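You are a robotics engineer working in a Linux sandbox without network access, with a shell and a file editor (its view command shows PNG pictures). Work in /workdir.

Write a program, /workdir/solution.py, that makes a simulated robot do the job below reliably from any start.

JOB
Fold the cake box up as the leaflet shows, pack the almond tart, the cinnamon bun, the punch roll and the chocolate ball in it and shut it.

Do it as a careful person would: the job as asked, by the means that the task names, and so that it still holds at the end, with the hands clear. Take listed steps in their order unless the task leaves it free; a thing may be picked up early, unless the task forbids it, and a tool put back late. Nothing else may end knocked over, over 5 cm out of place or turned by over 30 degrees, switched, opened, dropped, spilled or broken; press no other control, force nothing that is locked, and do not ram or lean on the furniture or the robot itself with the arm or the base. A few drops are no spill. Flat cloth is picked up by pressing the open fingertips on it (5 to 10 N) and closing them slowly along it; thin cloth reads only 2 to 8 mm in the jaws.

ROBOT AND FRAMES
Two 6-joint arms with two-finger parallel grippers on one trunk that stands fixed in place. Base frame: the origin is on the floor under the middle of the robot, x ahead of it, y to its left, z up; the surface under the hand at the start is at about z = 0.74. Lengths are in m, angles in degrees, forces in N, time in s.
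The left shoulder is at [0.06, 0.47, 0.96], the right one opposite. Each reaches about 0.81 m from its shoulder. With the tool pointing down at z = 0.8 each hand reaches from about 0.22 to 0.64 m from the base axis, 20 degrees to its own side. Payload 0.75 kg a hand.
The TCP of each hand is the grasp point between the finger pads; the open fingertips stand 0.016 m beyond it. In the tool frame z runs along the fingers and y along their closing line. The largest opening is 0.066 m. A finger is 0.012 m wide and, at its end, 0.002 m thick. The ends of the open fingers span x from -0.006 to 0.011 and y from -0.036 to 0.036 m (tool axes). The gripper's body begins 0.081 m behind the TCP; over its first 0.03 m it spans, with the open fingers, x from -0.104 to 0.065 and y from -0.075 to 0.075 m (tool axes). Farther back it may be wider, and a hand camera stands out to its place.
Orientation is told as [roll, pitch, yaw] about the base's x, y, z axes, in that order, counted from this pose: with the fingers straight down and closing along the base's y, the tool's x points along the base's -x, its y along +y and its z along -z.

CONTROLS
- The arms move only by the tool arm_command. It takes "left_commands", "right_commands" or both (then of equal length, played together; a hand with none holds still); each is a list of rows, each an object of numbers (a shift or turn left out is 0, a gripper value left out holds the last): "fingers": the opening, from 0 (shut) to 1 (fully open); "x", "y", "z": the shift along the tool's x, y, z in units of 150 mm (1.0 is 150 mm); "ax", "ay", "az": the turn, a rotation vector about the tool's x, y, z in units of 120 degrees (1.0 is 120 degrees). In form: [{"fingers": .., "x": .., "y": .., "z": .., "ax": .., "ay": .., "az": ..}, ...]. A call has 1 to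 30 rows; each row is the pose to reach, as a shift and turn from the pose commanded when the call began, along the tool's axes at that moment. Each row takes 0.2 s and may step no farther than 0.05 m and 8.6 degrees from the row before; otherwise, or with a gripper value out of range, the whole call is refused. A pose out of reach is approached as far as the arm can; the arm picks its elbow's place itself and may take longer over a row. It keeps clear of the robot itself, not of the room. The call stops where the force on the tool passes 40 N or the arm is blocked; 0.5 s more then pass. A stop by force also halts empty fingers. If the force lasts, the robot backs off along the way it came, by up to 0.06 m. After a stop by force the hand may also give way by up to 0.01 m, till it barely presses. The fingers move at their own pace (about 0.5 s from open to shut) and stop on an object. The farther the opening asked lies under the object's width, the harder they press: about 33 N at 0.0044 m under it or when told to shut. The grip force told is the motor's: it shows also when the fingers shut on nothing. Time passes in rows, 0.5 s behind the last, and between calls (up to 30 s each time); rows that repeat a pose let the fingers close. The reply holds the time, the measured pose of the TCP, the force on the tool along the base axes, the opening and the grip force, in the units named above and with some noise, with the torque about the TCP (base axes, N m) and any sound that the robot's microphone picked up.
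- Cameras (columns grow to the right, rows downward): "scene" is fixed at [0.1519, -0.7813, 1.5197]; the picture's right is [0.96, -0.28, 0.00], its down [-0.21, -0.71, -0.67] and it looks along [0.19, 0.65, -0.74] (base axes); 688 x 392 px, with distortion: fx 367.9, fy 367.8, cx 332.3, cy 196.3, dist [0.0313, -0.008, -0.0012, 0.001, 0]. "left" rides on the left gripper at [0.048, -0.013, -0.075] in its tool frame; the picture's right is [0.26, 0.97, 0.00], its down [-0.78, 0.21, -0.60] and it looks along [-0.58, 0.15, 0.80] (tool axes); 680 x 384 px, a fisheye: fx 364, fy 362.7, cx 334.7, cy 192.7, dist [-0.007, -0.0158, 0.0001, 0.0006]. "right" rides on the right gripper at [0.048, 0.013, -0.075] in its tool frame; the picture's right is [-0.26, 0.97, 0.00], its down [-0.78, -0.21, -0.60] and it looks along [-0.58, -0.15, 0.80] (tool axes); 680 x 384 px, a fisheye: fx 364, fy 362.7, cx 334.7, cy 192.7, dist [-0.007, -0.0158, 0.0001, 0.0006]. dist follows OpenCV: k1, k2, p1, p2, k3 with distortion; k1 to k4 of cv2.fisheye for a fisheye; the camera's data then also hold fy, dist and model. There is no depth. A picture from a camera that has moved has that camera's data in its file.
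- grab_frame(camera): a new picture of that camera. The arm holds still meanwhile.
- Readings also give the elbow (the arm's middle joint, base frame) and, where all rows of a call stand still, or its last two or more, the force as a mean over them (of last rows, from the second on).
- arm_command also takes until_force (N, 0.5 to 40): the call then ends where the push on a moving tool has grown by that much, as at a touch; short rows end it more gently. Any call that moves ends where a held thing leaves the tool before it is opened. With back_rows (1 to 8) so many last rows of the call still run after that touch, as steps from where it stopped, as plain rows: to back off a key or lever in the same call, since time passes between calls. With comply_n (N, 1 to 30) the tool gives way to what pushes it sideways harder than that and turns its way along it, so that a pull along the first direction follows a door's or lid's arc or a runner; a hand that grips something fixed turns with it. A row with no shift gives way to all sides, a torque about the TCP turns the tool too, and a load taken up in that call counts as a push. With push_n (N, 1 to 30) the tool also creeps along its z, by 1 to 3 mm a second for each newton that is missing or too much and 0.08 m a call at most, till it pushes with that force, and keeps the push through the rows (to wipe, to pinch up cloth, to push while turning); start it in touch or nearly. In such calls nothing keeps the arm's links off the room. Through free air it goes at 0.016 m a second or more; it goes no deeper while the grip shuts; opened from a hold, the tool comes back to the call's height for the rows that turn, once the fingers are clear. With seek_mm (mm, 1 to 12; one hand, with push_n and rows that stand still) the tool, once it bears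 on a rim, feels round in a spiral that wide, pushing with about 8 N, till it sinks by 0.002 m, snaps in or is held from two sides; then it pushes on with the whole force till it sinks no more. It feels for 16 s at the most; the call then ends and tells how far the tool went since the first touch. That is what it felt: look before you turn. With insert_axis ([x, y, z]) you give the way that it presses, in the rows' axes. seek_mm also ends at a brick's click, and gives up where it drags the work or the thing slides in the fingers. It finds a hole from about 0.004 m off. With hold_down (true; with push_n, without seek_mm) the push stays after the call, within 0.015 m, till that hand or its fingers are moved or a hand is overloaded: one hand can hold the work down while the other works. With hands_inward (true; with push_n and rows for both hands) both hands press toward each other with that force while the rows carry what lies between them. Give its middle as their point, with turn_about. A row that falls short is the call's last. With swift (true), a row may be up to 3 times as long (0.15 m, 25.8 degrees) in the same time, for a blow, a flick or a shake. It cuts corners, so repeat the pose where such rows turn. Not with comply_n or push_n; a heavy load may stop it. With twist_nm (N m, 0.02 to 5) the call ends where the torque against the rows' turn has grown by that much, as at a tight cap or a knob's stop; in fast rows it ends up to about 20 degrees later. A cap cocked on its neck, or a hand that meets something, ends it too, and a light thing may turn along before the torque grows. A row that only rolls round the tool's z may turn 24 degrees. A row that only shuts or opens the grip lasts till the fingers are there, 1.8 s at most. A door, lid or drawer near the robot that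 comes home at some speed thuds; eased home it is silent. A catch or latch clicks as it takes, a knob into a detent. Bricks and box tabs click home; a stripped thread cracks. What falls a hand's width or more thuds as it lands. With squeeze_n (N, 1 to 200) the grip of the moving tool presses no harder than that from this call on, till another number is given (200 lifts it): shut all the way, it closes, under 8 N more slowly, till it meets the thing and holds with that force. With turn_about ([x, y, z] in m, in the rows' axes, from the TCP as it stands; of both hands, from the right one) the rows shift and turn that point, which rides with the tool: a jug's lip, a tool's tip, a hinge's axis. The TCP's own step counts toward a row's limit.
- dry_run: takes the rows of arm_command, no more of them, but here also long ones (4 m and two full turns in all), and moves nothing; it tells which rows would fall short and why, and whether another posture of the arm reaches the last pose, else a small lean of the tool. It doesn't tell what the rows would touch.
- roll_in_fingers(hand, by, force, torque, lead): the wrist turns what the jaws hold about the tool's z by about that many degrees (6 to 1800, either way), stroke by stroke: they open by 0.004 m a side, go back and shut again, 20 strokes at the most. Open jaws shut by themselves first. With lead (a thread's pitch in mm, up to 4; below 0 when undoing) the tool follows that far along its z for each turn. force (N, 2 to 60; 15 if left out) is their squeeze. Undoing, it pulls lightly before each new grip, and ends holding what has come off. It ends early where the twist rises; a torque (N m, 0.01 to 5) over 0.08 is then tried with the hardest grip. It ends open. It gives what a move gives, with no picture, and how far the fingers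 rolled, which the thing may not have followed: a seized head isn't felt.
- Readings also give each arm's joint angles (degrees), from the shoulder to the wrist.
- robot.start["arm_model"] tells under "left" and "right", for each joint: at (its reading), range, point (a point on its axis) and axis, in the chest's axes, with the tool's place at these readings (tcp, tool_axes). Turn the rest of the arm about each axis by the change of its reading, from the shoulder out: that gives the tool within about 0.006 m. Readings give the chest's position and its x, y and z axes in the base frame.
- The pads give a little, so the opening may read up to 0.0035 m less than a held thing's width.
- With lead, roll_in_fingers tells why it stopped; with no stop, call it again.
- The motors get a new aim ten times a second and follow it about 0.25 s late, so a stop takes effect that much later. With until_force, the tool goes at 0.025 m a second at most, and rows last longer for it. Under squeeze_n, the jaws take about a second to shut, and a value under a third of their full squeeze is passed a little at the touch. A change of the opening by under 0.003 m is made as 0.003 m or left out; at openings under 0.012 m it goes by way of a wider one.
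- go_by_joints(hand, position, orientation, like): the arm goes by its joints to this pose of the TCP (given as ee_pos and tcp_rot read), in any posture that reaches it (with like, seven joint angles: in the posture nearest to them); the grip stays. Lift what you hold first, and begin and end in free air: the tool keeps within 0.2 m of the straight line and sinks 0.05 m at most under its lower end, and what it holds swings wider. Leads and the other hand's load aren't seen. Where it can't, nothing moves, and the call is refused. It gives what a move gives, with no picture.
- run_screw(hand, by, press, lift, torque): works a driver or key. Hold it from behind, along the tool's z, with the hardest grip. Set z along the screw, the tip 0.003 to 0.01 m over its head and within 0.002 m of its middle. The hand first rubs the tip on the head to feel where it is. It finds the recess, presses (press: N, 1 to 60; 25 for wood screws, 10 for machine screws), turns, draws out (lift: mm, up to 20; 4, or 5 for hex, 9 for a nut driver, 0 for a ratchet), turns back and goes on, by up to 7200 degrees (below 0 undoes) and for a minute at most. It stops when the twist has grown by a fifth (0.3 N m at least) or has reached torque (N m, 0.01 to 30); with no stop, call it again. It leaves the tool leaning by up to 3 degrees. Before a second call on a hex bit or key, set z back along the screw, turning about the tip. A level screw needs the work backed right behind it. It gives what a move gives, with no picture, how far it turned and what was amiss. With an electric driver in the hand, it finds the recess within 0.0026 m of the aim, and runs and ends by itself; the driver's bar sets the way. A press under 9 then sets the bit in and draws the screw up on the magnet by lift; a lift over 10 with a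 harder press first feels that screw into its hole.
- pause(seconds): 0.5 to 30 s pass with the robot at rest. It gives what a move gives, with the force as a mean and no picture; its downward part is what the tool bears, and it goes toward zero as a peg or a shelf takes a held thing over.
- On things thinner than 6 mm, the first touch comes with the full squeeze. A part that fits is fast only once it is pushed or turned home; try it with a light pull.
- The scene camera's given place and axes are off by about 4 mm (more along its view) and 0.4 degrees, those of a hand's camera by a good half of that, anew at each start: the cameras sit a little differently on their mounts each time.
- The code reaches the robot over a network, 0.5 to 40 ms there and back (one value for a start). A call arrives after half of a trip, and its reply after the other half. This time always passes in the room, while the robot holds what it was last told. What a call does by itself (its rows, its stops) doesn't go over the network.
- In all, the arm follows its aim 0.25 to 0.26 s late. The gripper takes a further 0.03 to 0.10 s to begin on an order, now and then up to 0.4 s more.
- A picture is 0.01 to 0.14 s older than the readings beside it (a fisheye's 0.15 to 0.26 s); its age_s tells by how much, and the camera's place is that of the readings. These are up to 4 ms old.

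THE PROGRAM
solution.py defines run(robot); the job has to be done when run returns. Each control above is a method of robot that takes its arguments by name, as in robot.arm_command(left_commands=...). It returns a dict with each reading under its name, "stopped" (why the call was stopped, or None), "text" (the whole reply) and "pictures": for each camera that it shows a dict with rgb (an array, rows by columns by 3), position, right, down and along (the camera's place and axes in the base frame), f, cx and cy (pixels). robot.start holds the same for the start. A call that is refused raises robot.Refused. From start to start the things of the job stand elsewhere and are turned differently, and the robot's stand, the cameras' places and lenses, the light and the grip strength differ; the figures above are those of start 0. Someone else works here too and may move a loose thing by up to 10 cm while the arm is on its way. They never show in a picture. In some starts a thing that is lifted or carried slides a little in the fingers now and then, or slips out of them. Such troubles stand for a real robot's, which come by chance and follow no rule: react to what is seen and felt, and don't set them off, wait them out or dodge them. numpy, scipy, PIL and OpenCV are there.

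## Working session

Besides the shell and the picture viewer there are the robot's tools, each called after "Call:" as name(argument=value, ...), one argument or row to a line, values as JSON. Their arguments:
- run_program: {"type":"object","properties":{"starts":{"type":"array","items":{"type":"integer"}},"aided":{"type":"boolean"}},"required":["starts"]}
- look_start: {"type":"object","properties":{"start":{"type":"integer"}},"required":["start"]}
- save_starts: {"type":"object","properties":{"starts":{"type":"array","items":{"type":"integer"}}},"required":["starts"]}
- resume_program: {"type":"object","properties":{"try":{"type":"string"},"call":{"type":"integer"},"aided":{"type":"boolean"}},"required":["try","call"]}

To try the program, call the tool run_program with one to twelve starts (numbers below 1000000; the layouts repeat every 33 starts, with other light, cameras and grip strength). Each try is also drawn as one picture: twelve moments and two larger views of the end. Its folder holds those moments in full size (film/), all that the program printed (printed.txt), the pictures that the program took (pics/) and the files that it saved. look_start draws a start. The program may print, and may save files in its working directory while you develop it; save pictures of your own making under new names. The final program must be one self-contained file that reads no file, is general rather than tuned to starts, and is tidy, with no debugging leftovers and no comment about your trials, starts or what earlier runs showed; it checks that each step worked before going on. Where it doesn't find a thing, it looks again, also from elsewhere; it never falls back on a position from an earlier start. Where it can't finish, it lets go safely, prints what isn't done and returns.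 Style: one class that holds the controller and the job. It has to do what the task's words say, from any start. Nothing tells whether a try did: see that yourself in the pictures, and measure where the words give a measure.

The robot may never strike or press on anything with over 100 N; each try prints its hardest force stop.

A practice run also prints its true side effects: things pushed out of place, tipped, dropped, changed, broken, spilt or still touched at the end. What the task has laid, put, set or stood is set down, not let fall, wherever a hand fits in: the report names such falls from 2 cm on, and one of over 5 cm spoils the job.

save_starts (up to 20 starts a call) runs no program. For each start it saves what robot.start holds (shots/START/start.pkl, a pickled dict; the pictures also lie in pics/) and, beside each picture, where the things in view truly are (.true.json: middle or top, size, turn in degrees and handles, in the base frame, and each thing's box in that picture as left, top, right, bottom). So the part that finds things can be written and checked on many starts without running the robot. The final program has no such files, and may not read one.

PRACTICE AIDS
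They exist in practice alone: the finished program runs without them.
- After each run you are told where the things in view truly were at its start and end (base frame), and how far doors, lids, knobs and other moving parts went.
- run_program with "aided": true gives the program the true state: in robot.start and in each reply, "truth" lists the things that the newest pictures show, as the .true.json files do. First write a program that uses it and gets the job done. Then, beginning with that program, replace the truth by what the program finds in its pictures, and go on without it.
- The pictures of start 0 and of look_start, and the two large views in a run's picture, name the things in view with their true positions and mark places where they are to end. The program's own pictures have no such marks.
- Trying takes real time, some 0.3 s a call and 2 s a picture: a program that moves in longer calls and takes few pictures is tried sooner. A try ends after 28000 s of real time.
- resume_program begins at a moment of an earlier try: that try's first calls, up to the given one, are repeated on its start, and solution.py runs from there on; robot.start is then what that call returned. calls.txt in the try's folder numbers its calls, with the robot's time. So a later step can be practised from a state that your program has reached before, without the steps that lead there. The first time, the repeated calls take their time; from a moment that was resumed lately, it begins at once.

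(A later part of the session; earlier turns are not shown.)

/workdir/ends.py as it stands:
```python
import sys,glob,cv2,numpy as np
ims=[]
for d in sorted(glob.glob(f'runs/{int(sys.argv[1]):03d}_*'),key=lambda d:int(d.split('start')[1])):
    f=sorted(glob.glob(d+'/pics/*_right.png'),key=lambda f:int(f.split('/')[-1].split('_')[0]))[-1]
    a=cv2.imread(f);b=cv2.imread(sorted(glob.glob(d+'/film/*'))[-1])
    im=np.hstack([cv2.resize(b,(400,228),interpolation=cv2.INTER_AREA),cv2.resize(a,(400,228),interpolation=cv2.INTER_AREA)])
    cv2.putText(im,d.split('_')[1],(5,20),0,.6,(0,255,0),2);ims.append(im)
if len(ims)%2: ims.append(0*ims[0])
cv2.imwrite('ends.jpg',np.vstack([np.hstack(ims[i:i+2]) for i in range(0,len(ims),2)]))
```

Call:
run_program(
  starts=[231,232,266,267,202,203,204,205,206,207,254,261],
)

```text
start 231: the program ran to its end; ended at 1477 s after 1100 calls; force stops 0; side effects: none; picture: runs/109_start231/film.png
truly, at the start (base frame, m): cake box middle [0.326, -0.18, 0.741], turned 170.0 degrees; almond tart middle [0.408, 0.156, 0.752], turned -26.0 degrees; cake box inside top [0.326, -0.181, 0.742], turned 170.0 degrees; cinnamon bun middle [0.459, 0.294, 0.753], turned -19.0 degrees; punch roll middle [0.585, 0.226, 0.752], turned 94.0 degrees; chocolate ball middle [0.262, 0.103, 0.756], turned -24.0 degrees; cake box front wall middle [0.346, -0.068, 0.741], turned to -0.0 degrees (shut 90.0, open 0.0); cake box wall top middle [0.351, -0.04, 0.741], turned to -0.0 degrees (shut 90.0, open 0.0); cake box inner wall middle [0.355, -0.013, 0.741], turned to -0.0 degrees (shut 90.0, open 0.0); cake box right front ear middle [0.238, -0.049, 0.741], turned to -0.0 degrees (shut 90.0, open 0.0); cake box left front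 ear middle [0.454, -0.086, 0.741], turned to -0.0 degrees (shut 90.0, open 0.0); cake box right side middle [0.218, -0.161, 0.741], turned to -0.0 degrees (shut 90.0, open 0.0); cake box left side middle [0.434, -0.199, 0.741], turned to -0.0 degrees (shut 90.0, open 0.0); cake box back wall middle [0.307, -0.291, 0.741], turned to -0.0 degrees (shut 90.0, open 0.0); cake box right back ear middle [0.199, -0.272, 0.741], turned to 0.0 degrees (shut 90.0, open 0.0); cake box left back ear middle [0.415, -0.31, 0.741], turned to 0.0 degrees (shut 90.0, open 0.0)
truly, at the end (base frame, m): cake box inside top [0.354, 0.015, 0.742], turned -179.0 degrees; cake box wall top middle [0.353, 0.101, 0.793], turned to 83.7 degrees (shut 90.0, open 0.0); cake box front wall middle [0.353, 0.103, 0.767], turned to 89.5 degrees (shut 90.0, open 0.0); cake box lid flap middle [0.353, 0.095, 0.773], turned to 88.0 degrees (shut 90.0, open 0.0); cake box inner wall middle [0.353, 0.098, 0.768], turned to 95.5 degrees (shut 90.0, open 0.0); cake box right back ear middle [0.299, -0.07, 0.767], turned to 89.5 degrees (shut 90.0, open 0.0); cake box back wall middle [0.355, -0.072, 0.767], turned to 87.7 degrees (shut 90.0, open 0.0)
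truly, parts that move: cake box front wall turns from 90 (shut) to 0 (open) degrees: -0 at the start, -0.1 to 90.9 on the way, 89.5 at the end; cake box wall top turns from 90 (shut) to 0 (open) degrees: -0 at the start, -0.1 to 88.8 on the way, 83.7 at the end; cake box inner wall turns from 90 (shut) to 0 (open) degrees: -0 at the start, -0 to 127.6 on the way, 95.5 at the end; cake box right front ear turns from 90 (shut) to 0 (open) degrees: -0 at the start, -27.6 to 154.7 on the way, 89.6 at the end; cake box left front ear turns from 90 (shut) to 0 (open) degrees: -0 at the start, -23.1 to 160.1 on the way, 89.6 at the end; cake box right side turns from 90 (shut) to 0 (open) degrees: -0 at the start, -0 to 153.7 on the way, 89.2 at the end; cake box left side turns from 90 (shut) to 0 (open) degrees: -0 at the start, -0 to 151.9 on the way, 89.8 at the end; cake box back wall turns from 90 (shut) to 0 (open) degrees: -0 at the start, -2.3 to 90.5 on the way, 87.7 at the end

start 232: the program ran to its end; ended at 1463 s after 1106 calls; force stops 0; side effects: none; picture: runs/109_start232/film.png
truly, at the start (base frame, m): cake box middle [0.372, -0.16, 0.741], turned 165.0 degrees; almond tart middle [0.313, 0.148, 0.752], turned -101.0 degrees; cake box inside top [0.371, -0.161, 0.742], turned 165.0 degrees; cinnamon bun middle [0.334, 0.273, 0.753], turned 152.0 degrees; punch roll middle [0.368, 0.356, 0.752], turned 142.0 degrees; chocolate ball middle [0.455, 0.121, 0.756], turned 96.0 degrees; cake box right front ear middle [0.297, -0.02, 0.741], turned to -0.0 degrees (shut 90.0, open 0.0); cake box right side middle [0.266, -0.13, 0.741], turned to -0.0 degrees (shut 90.0, open 0.0); cake box front wall middle [0.402, -0.05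, 0.741], turned to -0.0 degrees (shut 90.0, open 0.0); cake box wall top middle [0.409, -0.023, 0.741], turned to -0.0 degrees (shut 90.0, open 0.0); cake box inner wall middle [0.417, 0.004, 0.741], turned to -0.0 degrees (shut 90.0, open 0.0); cake box right back ear middle [0.236, -0.239, 0.741], turned to 0.0 degrees (shut 90.0, open 0.0); cake box back wall middle [0.341, -0.269, 0.741], turned to -0.0 degrees (shut 90.0, open 0.0); cake box left front ear middle [0.507, -0.079, 0.741], turned to -0.0 degrees (shut 90.0, open 0.0); cake box left side middle [0.477, -0.189, 0.741], turned to -0.0 degrees (shut 90.0, open 0.0); cake box left back ear middle [0.447, -0.297, 0.741], turned to 0.0 degrees (shut 90.0, open 0.0)
truly, at the end (base frame, m): cake box inside top [0.354, 0.027, 0.742], turned -179.0 degrees; cake box wall top middle [0.352, 0.113, 0.793], turned to 86.4 degrees (shut 90.0, open 0.0); cake box front wall middle [0.352, 0.116, 0.767], turned to 89.5 degrees (shut 90.0, open 0.0); cake box lid flap middle [0.352, 0.107, 0.775], turned to 88.6 degrees (shut 90.0, open 0.0); cake box right back ear middle [0.3, -0.058, 0.767], turned to 89.5 degrees (shut 90.0, open 0.0)
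truly, parts that move: cake box right front ear turns from 90 (shut) to 0 (open) degrees: -0 at the start, -26 to 159 on the way, 89.6 at the end; cake box right side turns from 90 (shut) to 0 (open) degrees: -0 at the start, -0 to 152.8 on the way, 89.8 at the end; cake box front wall turns from 90 (shut) to 0 (open) degrees: -0 at the start, -0.2 to 90.7 on the way, 89.5 at the end; cake box wall top turns from 90 (shut) to 0 (open) degrees: -0 at the start, -0.1 to 90.3 on the way, 86.4 at the end; cake box inner wall turns from 90 (shut) to 0 (open) degrees: -0 at the start, -0 to 127.3 on the way, 92.7 at the end; cake box right back ear turns from 90 (shut) to 0 (open) degrees: 0 at the start, -26.3 to 172 on the way, 89.5 at the end; cake box back wall turns from 90 (shut) to 0 (open) degrees: -0 at the start, -2.6 to 90.5 on the way, 87.6 at the end; cake box left front ear turns from 90 (shut) to 0 (open) degrees: -0 at the start, -23.6 to 156.5 on the way, 89.6 at the end

start 266: the program ran to its end; ended at 1706 s after 1259 calls; force stops 0; side effects: none; picture: runs/109_start266/film.png
truly, at the start (base frame, m): cake box middle [0.383, -0.293, 0.741], turned 131.0 degrees; almond tart middle [0.511, -0.059, 0.752], turned -165.0 degrees; cake box inside top [0.383, -0.293, 0.742], turned 131.0 degrees; cinnamon bun middle [0.345, 0.038, 0.753], turned -76.0 degrees; punch roll middle [0.334, -0.075, 0.752], turned 93.0 degrees; chocolate ball middle [0.645, -0.131, 0.756], turned -16.0 degrees; cake box left side middle [0.456, -0.375, 0.741], turned to -0.0 degrees (shut 90.0, open 0.0); cake box leaflet middle [0.525, -0.481, 0.873], turned -136.0 degrees; cake box front wall middle [0.469, -0.218, 0.741], turned to -0.0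 degrees (shut 90.0, open 0.0); cake box left front ear middle [0.541, -0.3, 0.741], turned to -0.0 degrees (shut 90.0, open 0.0); cake box wall top middle [0.49, -0.2, 0.741], turned to -0.0 degrees (shut 90.0, open 0.0); cake box back wall middle [0.298, -0.367, 0.741], turned to -0.0 degrees (shut 90.0, open 0.0); cake box right side middle [0.311, -0.21, 0.741], turned to -0.0 degrees (shut 90.0, open 0.0); cake box left back ear middle [0.371, -0.449, 0.741], turned to 0.0 degrees (shut 90.0, open 0.0); cake box inner wall middle [0.511, -0.181, 0.741], turned to -0.0 degrees (shut 90.0, open 0.0); cake box right front ear middle [0.397, -0.135, 0.741], turned to -0.0 degrees (shut 90.0, open 0.0)
truly, at the end (base frame, m): cake box inside top [0.396, 0.018, 0.742], turned 155.0 degrees; cake box leaflet middle [0.525, -0.481, 0.873], turned -136.0 degrees; cake box wall top middle [0.432, 0.096, 0.793], turned to 85.9 degrees (shut 90.0, open 0.0); cake box front wall middle [0.433, 0.098, 0.767], turned to 89.5 degrees (shut 90.0, open 0.0); cake box lid flap middle [0.43, 0.09, 0.774], turned to 88.2 degrees (shut 90.0, open 0.0); cake box right lid wing middle [0.324, 0.051, 0.774], turned to 92.5 degrees (shut 90.0, open 0.0); cake box right side middle [0.32, 0.054, 0.767], turned to 89.1 degrees (shut 90.0, open 0.0); cake box back wall middle [0.359, -0.061, 0.767], turned to 87.7 degrees (shut 90.0, open 0.0)
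truly, parts that move: cake box left side turns from 90 (shut) to 0 (open) degrees: -0 at the start, -0 to 156.5 on the way, 90.4 at the end; cake box front wall turns from 90 (shut) to 0 (open) degrees: -0 at the start, -0.1 to 90.6 on the way, 89.5 at the end; cake box left front ear turns from 90 (shut) to 0 (open) degrees: -0 at the start, -37.7 to 158.3 on the way, 89.6 at the end; cake box wall top turns from 90 (shut) to 0 (open) degrees: -0 at the start, -2.5 to 89.1 on the way, 85.9 at the end; cake box back wall turns from 90 (shut) to 0 (open) degrees: -0 at the start, -3.2 to 90.5 on the way, 87.7 at the end; cake box right side turns from 90 (shut) to 0 (open) degrees: -0 at the start, -0 to 153.9 on the way, 89.1 at the end; cake box left back ear turns from 90 (shut) to 0 (open) degrees: 0 at the start, -38.3 to 172 on the way, 89.5 at the end; cake box inner wall turns from 90 (shut) to 0 (open) degrees: -0 at the start, -0 to 138.7 on the way, 93.2 at the end

start 267: the program ran to its end; ended at 1623 s after 1171 calls; force stops 0; side effects: none; picture: runs/109_start267/film.png
truly, at the start (base frame, m): cake box middle [0.319, -0.183, 0.741], turned 137.0 degrees; almond tart middle [0.658, -0.099, 0.752], turned -138.0 degrees; cake box inside top [0.318, -0.183, 0.742], turned 137.0 degrees; cinnamon bun middle [0.52, -0.003, 0.753], turned 117.0 degrees; punch roll middle [0.492, 0.069, 0.752], turned -145.0 degrees; chocolate ball middle [0.556, -0.103, 0.756], turned -136.0 degrees; cake box left side middle [0.399, -0.257, 0.741], turned to -0.0 degrees (shut 90.0, open 0.0); cake box front wall middle [0.396, -0.1, 0.741], turned to -0.0 degrees (shut 90.0, open 0.0); cake box left front ear middle [0.476, -0.174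, 0.741], turned to -0.0 degrees (shut 90.0, open 0.0); cake box wall top middle [0.415, -0.079, 0.741], turned to -0.0 degrees (shut 90.0, open 0.0); cake box back wall middle [0.241, -0.265, 0.741], turned to -0.0 degrees (shut 90.0, open 0.0); cake box left back ear middle [0.322, -0.339, 0.741], turned to 0.0 degrees (shut 90.0, open 0.0); cake box right front ear middle [0.317, -0.025, 0.741], turned to -0.0 degrees (shut 90.0, open 0.0); cake box right side middle [0.239, -0.108, 0.741], turned to -0.0 degrees (shut 90.0, open 0.0); cake box inner wall middle [0.434, -0.059, 0.741], turned to -0.0 degrees (shut 90.0, open 0.0); cake box right back ear middle [0.162, -0.19, 0.741], turned to 0.0 degrees (shut 90.0, open 0.0)
truly, at the end (base frame, m): cake box inside top [0.403, 0.016, 0.742], turned 154.0 degrees; cake box leaflet middle [0.493, -0.472, 0.873], turned -126.0 degrees; cake box wall top middle [0.441, 0.094, 0.793], turned to 86.2 degrees (shut 90.0, open 0.0); cake box lid flap middle [0.438, 0.088, 0.774], turned to 88.4 degrees (shut 90.0, open 0.0); cake box front wall middle [0.442, 0.096, 0.767], turned to 89.5 degrees (shut 90.0, open 0.0); cake box back wall middle [0.364, -0.062, 0.767], turned to 87.6 degrees (shut 90.0, open 0.0); cake box right lid wing middle [0.331, 0.051, 0.774], turned to 92.7 degrees (shut 90.0, open 0.0)
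truly, parts that move: cake box left side turns from 90 (shut) to 0 (open) degrees: -0 at the start, -0 to 149.7 on the way, 90.5 at the end; cake box front wall turns from 90 (shut) to 0 (open) degrees: -0 at the start, -0.1 to 90.5 on the way, 89.5 at the end; cake box left front ear turns from 90 (shut) to 0 (open) degrees: -0 at the start, -17.8 to 155.9 on the way, 89.6 at the end; cake box wall top turns from 90 (shut) to 0 (open) degrees: -0 at the start, -0 to 89.6 on the way, 86.2 at the end; cake box back wall turns from 90 (shut) to 0 (open) degrees: -0 at the start, -2.7 to 90.5 on the way, 87.6 at the end; cake box left back ear turns from 90 (shut) to 0 (open) degrees: 0 at the start, -18.1 to 172 on the way, 89.5 at the end; cake box right front ear turns from 90 (shut) to 0 (open) degrees: -0 at the start, -27.9 to 151.9 on the way, 89.6 at the end; cake box right side turns from 90 (shut) to 0 (open) degrees: -0 at the start, -0 to 153.9 on the way, 89.1 at the end

start 202: the program ran to its end; ended at 1593 s after 1157 calls; force stops 0; side effects: none; picture: runs/109_start202/film.png
truly, at the start (base frame, m): cake box middle [0.503, -0.203, 0.741], turned -179.0 degrees; almond tart middle [0.6, 0.169, 0.752], turned 161.0 degrees; cake box inside top [0.503, -0.204, 0.742], turned -179.0 degrees; cinnamon bun middle [0.351, 0.044, 0.753], turned -114.0 degrees; punch roll middle [0.51, 0.119, 0.752], turned 67.0 degrees; chocolate ball middle [0.411, 0.221, 0.756], turned -13.0 degrees; cake box right front ear middle [0.39, -0.092, 0.741], turned to -0.0 degrees (shut 90.0, open 0.0); cake box right side middle [0.393, -0.206, 0.741], turned to -0.0 degrees (shut 90.0, open 0.0); cake box front wall middle [0.5, -0.09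, 0.741], turned to -0.0 degrees (shut 90.0, open 0.0); cake box wall top middle [0.499, -0.062, 0.741], turned to -0.0 degrees (shut 90.0, open 0.0); cake box inner wall middle [0.498, -0.034, 0.741], turned to -0.0 degrees (shut 90.0, open 0.0); cake box right back ear middle [0.396, -0.319, 0.741], turned to 0.0 degrees (shut 90.0, open 0.0)
truly, at the end (base frame, m): cake box inside top [0.363, 0.015, 0.742], turned -179.0 degrees; cake box wall top middle [0.361, 0.101, 0.793], turned to 85.5 degrees (shut 90.0, open 0.0); cake box right front ear middle [0.307, 0.1, 0.767], turned to 89.6 degrees (shut 90.0, open 0.0); cake box front wall middle [0.361, 0.103, 0.767], turned to 89.5 degrees (shut 90.0, open 0.0); cake box lid flap middle [0.361, 0.095, 0.774], turned to 88.4 degrees (shut 90.0, open 0.0); cake box inner wall middle [0.361, 0.098, 0.768], turned to 93.7 degrees (shut 90.0, open 0.0); cake box back wall middle [0.364, -0.072, 0.767], turned to 87.6 degrees (shut 90.0, open 0.0)
truly, parts that move: cake box right front ear turns from 90 (shut) to 0 (open) degrees: -0 at the start, -25.7 to 158.1 on the way, 89.6 at the end; cake box right side turns from 90 (shut) to 0 (open) degrees: -0 at the start, -0 to 152.8 on the way, 89.6 at the end; cake box front wall turns from 90 (shut) to 0 (open) degrees: -0 at the start, -0.1 to 90.6 on the way, 89.5 at the end; cake box wall top turns from 90 (shut) to 0 (open) degrees: -0 at the start, -2.8 to 90.5 on the way, 85.5 at the end; cake box inner wall turns from 90 (shut) to 0 (open) degrees: -0 at the start, -0.3 to 127 on the way, 93.7 at the end; cake box right back ear turns from 90 (shut) to 0 (open) degrees: 0 at the start, -26.1 to 172 on the way, 89.5 at the end; cake box back wall turns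 from 90 (shut) to 0 (open) degrees: -0 at the start, -3 to 90.5 on the way, 87.6 at the end; cake box left back ear turns from 90 (shut) to 0 (open) degrees: 0 at the start, -24.7 to 172 on the way, 89.5 at the end

start 203: the program ran to its end; ended at 1551 s after 1129 calls; force stops 0; side effects: none; picture: runs/109_start203/film.png
truly, at the start (base frame, m): cake box middle [0.353, -0.17, 0.741], turned 149.0 degrees; almond tart middle [0.322, 0.075, 0.752], turned -150.0 degrees; cake box inside top [0.353, -0.171, 0.742], turned 149.0 degrees; cinnamon bun middle [0.586, 0.165, 0.753], turned 39.0 degrees; punch roll middle [0.439, 0.097, 0.752], turned 35.0 degrees; chocolate ball middle [0.536, 0.001, 0.756], turned 0.0 degrees; cake box left side middle [0.447, -0.226, 0.741], turned to -0.0 degrees (shut 90.0, open 0.0); cake box back wall middle [0.295, -0.267, 0.741], turned to -0.0 degrees (shut 90.0, open 0.0); cake box front wall middle [0.412, -0.073, 0.741], turned to -0.0 degrees (shut 90.0, open 0.0); cake box right side middle [0.259, -0.114, 0.741], turned to -0.0 degrees (shut 90.0, open 0.0); cake box left back ear middle [0.389, -0.322, 0.741], turned to 0.0 degrees (shut 90.0, open 0.0); cake box left front ear middle [0.506, -0.128, 0.741], turned to -0.0 degrees (shut 90.0, open 0.0); cake box wall top middle [0.426, -0.048, 0.741], turned to -0.0 degrees (shut 90.0, open 0.0); cake box inner wall middle [0.44, -0.024, 0.741], turned to -0.0 degrees (shut 90.0, open 0.0); cake box right back ear middle [0.202, -0.21, 0.741], turned to 0.0 degrees (shut 90.0, open 0.0); cake box right front ear middle [0.318, -0.016, 0.741], turned to -0.0 degrees (shut 90.0, open 0.0)
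truly, at the end (base frame, m): cake box middle [0.351, 0.011, 0.741], turned -179.0 degrees; cake box inside top [0.351, 0.01, 0.742], turned -179.0 degrees; cake box wall top middle [0.35, 0.096, 0.793], turned to 84.6 degrees (shut 90.0, open 0.0); cake box right front ear middle [0.296, 0.095, 0.767], turned to 89.6 degrees (shut 90.0, open 0.0); cake box front wall middle [0.35, 0.098, 0.767], turned to 89.5 degrees (shut 90.0, open 0.0); cake box lid flap middle [0.35, 0.09, 0.773], turned to 88.1 degrees (shut 90.0, open 0.0); cake box inner wall middle [0.35, 0.093, 0.768], turned to 94.6 degrees (shut 90.0, open 0.0); cake box right back ear middle [0.296, -0.074, 0.767], turned to 89.8 degrees (shut 90.0, open 0.0); cake box back wall middle [0.352, -0.077, 0.767], turned to 87.7 degrees (shut 90.0, open 0.0)
truly, parts that move: cake box left side turns from 90 (shut) to 0 (open) degrees: -0 at the start, -0 to 154.2 on the way, 89.2 at the end; cake box back wall turns from 90 (shut) to 0 (open) degrees: -0 at the start, -2.9 to 90.5 on the way, 87.7 at the end; cake box front wall turns from 90 (shut) to 0 (open) degrees: -0 at the start, -0.1 to 91.9 on the way, 89.5 at the end; cake box right side turns from 90 (shut) to 0 (open) degrees: -0 at the start, -0 to 146.1 on the way, 89.2 at the end; cake box left back ear turns from 90 (shut) to 0 (open) degrees: 0 at the start, -28.5 to 172 on the way, 89.8 at the end; cake box left front ear turns from 90 (shut) to 0 (open) degrees: -0 at the start, -28.3 to 150.3 on the way, 89.6 at the end; cake box wall top turns from 90 (shut) to 0 (open) degrees: -0 at the start, -0.2 to 89.5 on the way, 84.6 at the end; cake box inner wall turns from 90 (shut) to 0 (open) degrees: -0 at the start, -0.2 to 127 on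 the way, 94.6 at the end

start 204: the program ran to its end; ended at 1570 s after 1169 calls; force stops 0; side effects: none; picture: runs/109_start204/film.png
truly, at the start (base frame, m): cake box middle [0.323, -0.163, 0.741], turned -166.0 degrees; almond tart middle [0.417, 0.088, 0.752], turned 86.0 degrees; cake box inside top [0.323, -0.164, 0.742], turned -166.0 degrees; cinnamon bun middle [0.482, 0.215, 0.753], turned -157.0 degrees; punch roll middle [0.33, 0.179, 0.752], turned 11.0 degrees; chocolate ball middle [0.528, 0.061, 0.756], turned 43.0 degrees; cake box left back ear middle [0.456, -0.246, 0.741], turned to 0.0 degrees (shut 90.0, open 0.0); cake box left side middle [0.429, -0.136, 0.741], turned to -0.0 degrees (shut 90.0, open 0.0); cake box back wall middle [0.35, -0.273, 0.741], turned to -0.0 degrees (shut 90.0, open 0.0); cake box inner wall middle [0.283, 0.002, 0.741], turned to -0.0 degrees (shut 90.0, open 0.0); cake box left front ear middle [0.402, -0.026, 0.741], turned to -0.0 degrees (shut 90.0, open 0.0); cake box left lid wing middle [0.475, -0.359, 0.741], turned to 0.0 degrees (shut 90.0, open 0.0); cake box lid middle [0.376, -0.379, 0.741], turned to 0.0 degrees (shut 90.0, open 0.0); cake box right back ear middle [0.244, -0.298, 0.741], turned to 0.0 degrees (shut 90.0, open 0.0); cake box wall top middle [0.289, -0.025, 0.741], turned to -0.0 degrees (shut 90.0, open 0.0); cake box right side middle [0.217, -0.189, 0.741], turned to -0.0 degrees (shut 90.0, open 0.0)
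truly, at the end (base frame, m): cake box inside top [0.361, 0.013, 0.742], turned -179.0 degrees; cake box wall top middle [0.359, 0.099, 0.793], turned to 83.1 degrees (shut 90.0, open 0.0); cake box front wall middle [0.358, 0.102, 0.767], turned to 89.5 degrees (shut 90.0, open 0.0); cake box inner wall middle [0.359, 0.096, 0.768], turned to 96.1 degrees (shut 90.0, open 0.0); cake box lid flap middle [0.359, 0.093, 0.769], turned to 87.0 degrees (shut 90.0, open 0.0); cake box back wall middle [0.363, -0.074, 0.767], turned to 87.7 degrees (shut 90.0, open 0.0)
truly, parts that move: cake box left back ear turns from 90 (shut) to 0 (open) degrees: 0 at the start, -34.5 to 172 on the way, 89.5 at the end; cake box left side turns from 90 (shut) to 0 (open) degrees: -0 at the start, -0 to 155.8 on the way, 89.3 at the end; cake box back wall turns from 90 (shut) to 0 (open) degrees: -0 at the start, -2.9 to 90.5 on the way, 87.7 at the end; cake box inner wall turns from 90 (shut) to 0 (open) degrees: -0 at the start, -0.1 to 126.6 on the way, 96.1 at the end; cake box left front ear turns from 90 (shut) to 0 (open) degrees: -0 at the start, -34 to 156.5 on the way, 89.6 at the end; cake box left lid wing turns from 90 (shut) to 0 (open) degrees: 0 at the start, 0 to 172 on the way, 90.5 at the end; cake box lid turns from 90 (shut) to 0 (open) degrees: 0 at the start, -2.2 to 92.9 on the way, 92.9 at the end; cake box right back ear turns from 90 (shut) to 0 (open) degrees: 0 at the start, -34.5 to 172 on the way, 89.5 at the end

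start 205: the program ran to its end; ended at 1467 s after 1088 calls; force stops 0; side effects: none; picture: runs/109_start205/film.png
truly, at the start (base frame, m): cake box middle [0.391, -0.015, 0.741], turned 149.0 degrees; almond tart middle [0.518, 0.265, 0.752], turned 26.0 degrees; cake box inside top [0.39, -0.016, 0.742], turned 149.0 degrees; cinnamon bun middle [0.369, 0.231, 0.753], turned -117.0 degrees; punch roll middle [0.272, 0.158, 0.752], turned 15.0 degrees; chocolate ball middle [0.536, 0.159, 0.756], turned 51.0 degrees; cake box right side middle [0.296, 0.041, 0.741], turned to -0.0 degrees (shut 90.0, open 0.0); cake box right back ear middle [0.239, -0.056, 0.741], turned to 0.0 degrees (shut 90.0, open 0.0); cake box back wall middle [0.333, -0.113, 0.741], turned to -0.0 degrees (shut 90.0, open 0.0); cake box right front ear middle [0.355, 0.138, 0.741], turned to -0.0 degrees (shut 90.0, open 0.0); cake box inner wall middle [0.477, 0.131, 0.741], turned to -0.0 degrees (shut 90.0, open 0.0); cake box right lid wing middle [0.189, -0.159, 0.741], turned to 0.0 degrees (shut 90.0, open 0.0); cake box front wall middle [0.448, 0.082, 0.741], turned to -0.0 degrees (shut 90.0, open 0.0); cake box wall top middle [0.463, 0.107, 0.741], turned to -0.0 degrees (shut 90.0, open 0.0); cake box lid middle [0.277, -0.207, 0.741], turned to 0.0 degrees (shut 90.0, open 0.0); cake box left side middle [0.485, -0.071, 0.741], turned to -0.0 degrees (shut 90.0, open 0.0)
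truly, at the end (base frame, m): cake box inside top [0.362, 0.017, 0.742], turned -179.0 degrees; cake box wall top middle [0.361, 0.103, 0.793], turned to 85.7 degrees (shut 90.0, open 0.0); cake box right front ear middle [0.307, 0.102, 0.767], turned to 89.6 degrees (shut 90.0, open 0.0); cake box front wall middle [0.361, 0.105, 0.767], turned to 89.5 degrees (shut 90.0, open 0.0); cake box lid flap middle [0.361, 0.097, 0.773], turned to 88.1 degrees (shut 90.0, open 0.0); cake box inner wall middle [0.361, 0.1, 0.768], turned to 93.5 degrees (shut 90.0, open 0.0); cake box back wall middle [0.363, -0.07, 0.767], turned to 87.7 degrees (shut 90.0, open 0.0)
truly, parts that move: cake box right side turns from 90 (shut) to 0 (open) degrees: -0 at the start, -0 to 156.4 on the way, 89.8 at the end; cake box right back ear turns from 90 (shut) to 0 (open) degrees: 0 at the start, -37 to 172 on the way, 89.5 at the end; cake box back wall turns from 90 (shut) to 0 (open) degrees: -0 at the start, -3.5 to 90.5 on the way, 87.7 at the end; cake box right front ear turns from 90 (shut) to 0 (open) degrees: -0 at the start, -36.5 to 158.4 on the way, 89.6 at the end; cake box inner wall turns from 90 (shut) to 0 (open) degrees: -0 at the start, -0 to 126.1 on the way, 93.5 at the end; cake box right lid wing turns from 90 (shut) to 0 (open) degrees: 0 at the start, 0 to 172 on the way, 93.2 at the end; cake box front wall turns from 90 (shut) to 0 (open) degrees: -0 at the start, -3.1 to 90.5 on the way, 89.5 at the end; cake box wall top turns from 90 (shut) to 0 (open) degrees: -0 at the start, -5.9 to 90.7 on the way, 85.7 at the end

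start 206: the program ran to its end; ended at 1494 s after 1079 calls; force stops 0; side effects: none; picture: runs/109_start206/film.png
truly, at the start (base frame, m): cake box middle [0.354, -0.041, 0.741], turned 175.0 degrees; almond tart middle [0.432, 0.265, 0.752], turned -35.0 degrees; cake box inside top [0.354, -0.042, 0.742], turned 175.0 degrees; cinnamon bun middle [0.284, 0.249, 0.753], turned 138.0 degrees; punch roll middle [0.524, 0.3, 0.752], turned 160.0 degrees; chocolate ball middle [0.514, 0.186, 0.756], turned 44.0 degrees; cake box right side middle [0.244, -0.032, 0.741], turned to -0.0 degrees (shut 90.0, open 0.0); cake box right front ear middle [0.254, 0.082, 0.741], turned to -0.0 degrees (shut 90.0, open 0.0); cake box front wall middle [0.363, 0.072, 0.741], turned to -0.0 degrees (shut 90.0, open 0.0); cake box right back ear middle [0.236, -0.144, 0.741], turned to 0.0 degrees (shut 90.0, open 0.0); cake box back wall middle [0.345, -0.154, 0.741], turned to -0.0 degrees (shut 90.0, open 0.0); cake box wall top middle [0.365, 0.1, 0.741], turned to -0.0 degrees (shut 90.0, open 0.0); cake box inner wall middle [0.367, 0.128, 0.741], turned to -0.0 degrees (shut 90.0, open 0.0); cake box left side middle [0.463, -0.049, 0.741], turned to -0.0 degrees (shut 90.0, open 0.0); cake box left front ear middle [0.472, 0.064, 0.741], turned to -0.0 degrees (shut 90.0, open 0.0); cake box left back ear middle [0.454, -0.161, 0.741], turned to 0.0 degrees (shut 90.0, open 0.0)
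truly, at the end (base frame, m): cake box inside top [0.358, 0.019, 0.742], turned 180.0 degrees; cake box wall top middle [0.359, 0.105, 0.793], turned to 83.5 degrees (shut 90.0, open 0.0); cake box front wall middle [0.359, 0.108, 0.767], turned to 89.5 degrees (shut 90.0, open 0.0); cake box lid flap middle [0.359, 0.099, 0.773], turned to 88.1 degrees (shut 90.0, open 0.0); cake box inner wall middle [0.359, 0.102, 0.768], turned to 95.7 degrees (shut 90.0, open 0.0); cake box back wall middle [0.358, -0.068, 0.767], turned to 87.7 degrees (shut 90.0, open 0.0)
truly, parts that move: cake box right side turns from 90 (shut) to 0 (open) degrees: -0 at the start, -0 to 159.2 on the way, 90.1 at the end; cake box right front ear turns from 90 (shut) to 0 (open) degrees: -0 at the start, -46 to 160.1 on the way, 89.6 at the end; cake box front wall turns from 90 (shut) to 0 (open) degrees: -0 at the start, -0.1 to 90.5 on the way, 89.5 at the end; cake box right back ear turns from 90 (shut) to 0 (open) degrees: 0 at the start, -46.6 to 172 on the way, 89.5 at the end; cake box back wall turns from 90 (shut) to 0 (open) degrees: -0 at the start, -2.9 to 90.5 on the way, 87.7 at the end; cake box wall top turns from 90 (shut) to 0 (open) degrees: -0 at the start, -2.7 to 88.4 on the way, 83.5 at the end; cake box inner wall turns from 90 (shut) to 0 (open) degrees: -0 at the start, -0 to 129.2 on the way, 95.7 at the end; cake box left side turns from 90 (shut) to 0 (open) degrees: -0 at the start, -0 to 154.5 on the way, 89.1 at the end

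start 207: the program ran to its end; ended at 1493 s after 1100 calls; force stops 0; side effects: none; picture: runs/109_start207/film.png
truly, at the start (base frame, m): cake box middle [0.343, -0.079, 0.741], turned -152.0 degrees; almond tart middle [0.329, 0.34, 0.752], turned 117.0 degrees; cake box inside top [0.344, -0.08, 0.742], turned -152.0 degrees; cinnamon bun middle [0.448, 0.264, 0.753], turned 36.0 degrees; punch roll middle [0.518, 0.038, 0.752], turned -46.0 degrees; chocolate ball middle [0.419, 0.167, 0.756], turned 146.0 degrees; cake box front wall middle [0.291, 0.021, 0.741], turned to -0.0 degrees (shut 90.0, open 0.0); cake box wall top middle [0.278, 0.046, 0.741], turned to -0.0 degrees (shut 90.0, open 0.0); cake box inner wall middle [0.265, 0.071, 0.741], turned to -0.0 degrees (shut 90.0, open 0.0); cake box right front ear middle [0.194, -0.029, 0.741], turned to -0.0 degrees (shut 90.0, open 0.0); cake box left front ear middle [0.387, 0.073, 0.741], turned to -0.0 degrees (shut 90.0, open 0.0); cake box right side middle [0.246, -0.13, 0.741], turned to -0.0 degrees (shut 90.0, open 0.0); cake box left side middle [0.44, -0.028, 0.741], turned to -0.0 degrees (shut 90.0, open 0.0); cake box back wall middle [0.396, -0.179, 0.741], turned to -0.0 degrees (shut 90.0, open 0.0); cake box right back ear middle [0.299, -0.229, 0.741], turned to 0.0 degrees (shut 90.0, open 0.0); cake box left back ear middle [0.492, -0.128, 0.741], turned to 0.0 degrees (shut 90.0, open 0.0)
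truly, at the end (base frame, m): cake box inside top [0.358, 0.018, 0.742], turned -179.0 degrees; cake box wall top middle [0.357, 0.105, 0.793], turned to 85.6 degrees (shut 90.0, open 0.0); cake box front wall middle [0.357, 0.107, 0.767], turned to 89.5 degrees (shut 90.0, open 0.0); cake box inner wall middle [0.357, 0.102, 0.768], turned to 93.6 degrees (shut 90.0, open 0.0); cake box lid flap middle [0.357, 0.098, 0.771], turned to 87.8 degrees (shut 90.0, open 0.0); cake box right back ear middle [0.303, -0.066, 0.767], turned to 89.8 degrees (shut 90.0, open 0.0); cake box back wall middle [0.359, -0.068, 0.767], turned to 87.9 degrees (shut 90.0, open 0.0)
truly, parts that move: cake box front wall turns from 90 (shut) to 0 (open) degrees: -0 at the start, -0.1 to 91 on the way, 89.5 at the end; cake box wall top turns from 90 (shut) to 0 (open) degrees: -0 at the start, -0.6 to 90.5 on the way, 85.6 at the end; cake box inner wall turns from 90 (shut) to 0 (open) degrees: -0 at the start, -0 to 126.5 on the way, 93.6 at the end; cake box right front ear turns from 90 (shut) to 0 (open) degrees: -0 at the start, -21.8 to 160.3 on the way, 89.6 at the end; cake box left front ear turns from 90 (shut) to 0 (open) degrees: -0 at the start, -27.1 to 155.5 on the way, 89.6 at the end; cake box right side turns from 90 (shut) to 0 (open) degrees: -0 at the start, -0 to 151.6 on the way, 89.2 at the end; cake box left side turns from 90 (shut) to 0 (open) degrees: -0 at the start, -0 to 152.9 on the way, 89.2 at the end; cake box back wall turns from 90 (shut) to 0 (open) degrees: -0 at the start, -3.2 to 90.5 on the way, 87.9 at the end

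start 254: the program ran to its end; ended at 1566 s after 1170 calls; force stops 0; side effects: none; picture: runs/109_start254/film.png
truly, at the start (base frame, m): cake box middle [0.309, -0.1, 0.741], turned 127.0 degrees; almond tart middle [0.516, 0.062, 0.752], turned 40.0 degrees; cake box inside top [0.308, -0.101, 0.742], turned 127.0 degrees; cinnamon bun middle [0.685, 0.147, 0.753], turned -47.0 degrees; punch roll middle [0.557, 0.194, 0.752], turned -79.0 degrees; chocolate ball middle [0.599, 0.107, 0.756], turned 108.0 degrees; cake box front wall middle [0.4, -0.033, 0.741], turned to -0.0 degrees (shut 90.0, open 0.0); cake box wall top middle [0.423, -0.016, 0.741], turned to -0.0 degrees (shut 90.0, open 0.0); cake box right side middle [0.244, -0.013, 0.741], turned to -0.0 degrees (shut 90.0, open 0.0); cake box right front ear middle [0.336, 0.055, 0.741], turned to -0.0 degrees (shut 90.0, open 0.0); cake box left side middle [0.375, -0.188, 0.741], turned to -0.0 degrees (shut 90.0, open 0.0); cake box inner wall middle [0.445, 0.001, 0.741], turned to -0.0 degrees (shut 90.0, open 0.0); cake box left front ear middle [0.466, -0.12, 0.741], turned to -0.0 degrees (shut 90.0, open 0.0); cake box back wall middle [0.219, -0.168, 0.741], turned to -0.0 degrees (shut 90.0, open 0.0); cake box right back ear middle [0.154, -0.08, 0.741], turned to 0.0 degrees (shut 90.0, open 0.0); cake box left back ear middle [0.284, -0.255, 0.741], turned to 0.0 degrees (shut 90.0, open 0.0)
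truly, at the end (base frame, m): cake box middle [0.4, 0.015, 0.741], turned 153.0 degrees; cake box inside top [0.4, 0.014, 0.742], turned 153.0 degrees; cake box leaflet middle [0.556, -0.344, 0.873], turned -145.0 degrees; cake box wall top middle [0.439, 0.091, 0.793], turned to 85.8 degrees (shut 90.0, open 0.0); cake box back wall middle [0.36, -0.064, 0.767], turned to 87.7 degrees (shut 90.0, open 0.0); cake box front wall middle [0.44, 0.093, 0.767], turned to 89.5 degrees (shut 90.0, open 0.0); cake box lid flap middle [0.436, 0.085, 0.77], turned to 87.4 degrees (shut 90.0, open 0.0); cake box inner wall middle [0.438, 0.088, 0.768], turned to 93.4 degrees (shut 90.0, open 0.0)
truly, parts that move: cake box front wall turns from 90 (shut) to 0 (open) degrees: -0 at the start, -0.1 to 90.5 on the way, 89.5 at the end; cake box wall top turns from 90 (shut) to 0 (open) degrees: -0 at the start, -2.5 to 89.1 on the way, 85.8 at the end; cake box right side turns from 90 (shut) to 0 (open) degrees: -0 at the start, -0 to 155.4 on the way, 89.2 at the end; cake box right front ear turns from 90 (shut) to 0 (open) degrees: -0 at the start, -32.1 to 152.2 on the way, 89.6 at the end; cake box left side turns from 90 (shut) to 0 (open) degrees: -0 at the start, -0 to 154.5 on the way, 90.3 at the end; cake box inner wall turns from 90 (shut) to 0 (open) degrees: -0 at the start, -0.5 to 136.8 on the way, 93.4 at the end; cake box left front ear turns from 90 (shut) to 0 (open) degrees: -0 at the start, -29.6 to 160.1 on the way, 89.6 at the end; cake box back wall turns from 90 (shut) to 0 (open) degrees: -0 at the start, -2.8 to 90.5 on the way, 87.7 at the end

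start 261: the program ran to its end; ended at 1561 s after 1158 calls; force stops 0; side effects: none; picture: runs/109_start261/film.png
truly, at the start (base frame, m): cake box middle [0.333, -0.13, 0.741], turned 138.0 degrees; almond tart middle [0.466, -0.026, 0.754], turned -95.0 degrees; cake box inside top [0.332, -0.131, 0.742], turned 138.0 degrees; cinnamon bun middle [0.573, -0.009, 0.753], turned -43.0 degrees; punch roll middle [0.678, 0.13, 0.752], turned 117.0 degrees; chocolate ball middle [0.542, 0.1, 0.756], turned -70.0 degrees; cake box right front ear middle [0.328, 0.028, 0.741], turned to -0.0 degrees (shut 90.0, open 0.0); cake box right side middle [0.252, -0.056, 0.741], turned to -0.0 degrees (shut 90.0, open 0.0); cake box inner wall middle [0.447, -0.004, 0.741], turned to 0.0 degrees (shut 90.0, open 0.0); cake box right back ear middle [0.176, -0.14, 0.741], turned to 0.0 degrees (shut 90.0, open 0.0); cake box wall top middle [0.428, -0.025, 0.741], turned to 0.0 degrees (shut 90.0, open 0.0); cake box back wall middle [0.257, -0.214, 0.741], turned to -0.0 degrees (shut 90.0, open 0.0); cake box front wall middle [0.409, -0.046, 0.741], turned to -0.0 degrees (shut 90.0, open 0.0); cake box left side middle [0.414, -0.203, 0.741], turned to 0.0 degrees (shut 90.0, open 0.0); cake box left back ear middle [0.338, -0.286, 0.741], turned to 0.0 degrees (shut 90.0, open 0.0); cake box right lid wing middle [0.106, -0.23, 0.741], turned to 0.0 degrees (shut 90.0, open 0.0)
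truly, at the end (base frame, m): cake box inside top [0.399, 0.017, 0.742], turned 153.0 degrees; cake box leaflet middle [0.557, -0.322, 0.873], turned -135.0 degrees; cake box wall top middle [0.438, 0.094, 0.793], turned to 86.2 degrees (shut 90.0, open 0.0); cake box front wall middle [0.439, 0.096, 0.767], turned to 89.5 degrees (shut 90.0, open 0.0); cake box lid flap middle [0.435, 0.088, 0.773], turned to 88.2 degrees (shut 90.0, open 0.0); cake box inner wall middle [0.436, 0.091, 0.768], turned to 93.0 degrees (shut 90.0, open 0.0); cake box right lid wing middle [0.328, 0.053, 0.773], turned to 92.7 degrees (shut 90.0, open 0.0); cake box right side middle [0.324, 0.056, 0.767], turned to 89.1 degrees (shut 90.0, open 0.0); cake box back wall middle [0.359, -0.06, 0.767], turned to 87.7 degrees (shut 90.0, open 0.0)
truly, parts that move: cake box right front ear turns from 90 (shut) to 0 (open) degrees: -0 at the start, -30.8 to 151.1 on the way, 89.6 at the end; cake box right side turns from 90 (shut) to 0 (open) degrees: -0 at the start, -0 to 155 on the way, 89.1 at the end; cake box inner wall turns from 90 (shut) to 0 (open) degrees: 0 at the start, -0.4 to 138.3 on the way, 93 at the end; cake box right back ear turns from 90 (shut) to 0 (open) degrees: 0 at the start, -31.1 to 172 on the way, 89.5 at the end; cake box wall top turns from 90 (shut) to 0 (open) degrees: 0 at the start, -2.4 to 89.2 on the way, 86.2 at the end; cake box back wall turns from 90 (shut) to 0 (open) degrees: -0 at the start, -3.2 to 90.5 on the way, 87.7 at the end; cake box front wall turns from 90 (shut) to 0 (open) degrees: -0 at the start, -0.2 to 90.5 on the way, 89.5 at the end; cake box left side turns from 90 (shut) to 0 (open) degrees: 0 at the start, 0 to 154.4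 on the way, 90.6 at the end
```

```bash
cd /workdir && for d in runs/109_*; do echo "$d: $(cat $d/printed.txt | head -5)"; done; python3 ends2.py 109; python3 ends.py 109; cat ends2.py; ls -la ends.jpg ends2.jpg
```

```text
runs/109_start202: 
runs/109_start203: 
runs/109_start204: 
runs/109_start205: 
runs/109_start206: 
runs/109_start207: 
runs/109_start231: 
runs/109_start232: 
runs/109_start254: 
runs/109_start261: 
runs/109_start266: 
runs/109_start267: 
import sys,glob,cv2,numpy as np
ims=[]
n=lambda f:int(f.split('/')[-1].split('_')[0])
for d in sorted(glob.glob(f'runs/{int(sys.argv[1]):03d}_*'),key=lambda d:int(d.split('start')[1])):
    last=max(map(n,glob.glob(d+'/pics/*_right.png')))
    L=sorted(glob.glob(d+'/pics/*_left.png'),key=n)
    a=cv2.imread([f for f in L if n(f)<last][-1]);b=cv2.imread(L[-1])
    im=np.hstack([cv2.resize(a[:300,100:560],(368,240),interpolation=cv2.INTER_AREA),b[:240,140:540]])
    cv2.putText(im,d.split('_')[1],(5,20),0,.6,(0,255,0),2);ims.append(im)
if len(ims)%2: ims.append(0*ims[0])
cv2.imwrite('ends2.jpg',np.vstack([np.hstack(ims[i:i+2]) for i in range(0,len(ims),2)]))
-rw-r--r-- 1 agent agent 664251 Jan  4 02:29 ends.jpg
-rw-r--r-- 1 agent agent 579858 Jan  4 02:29 ends2.jpg
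```

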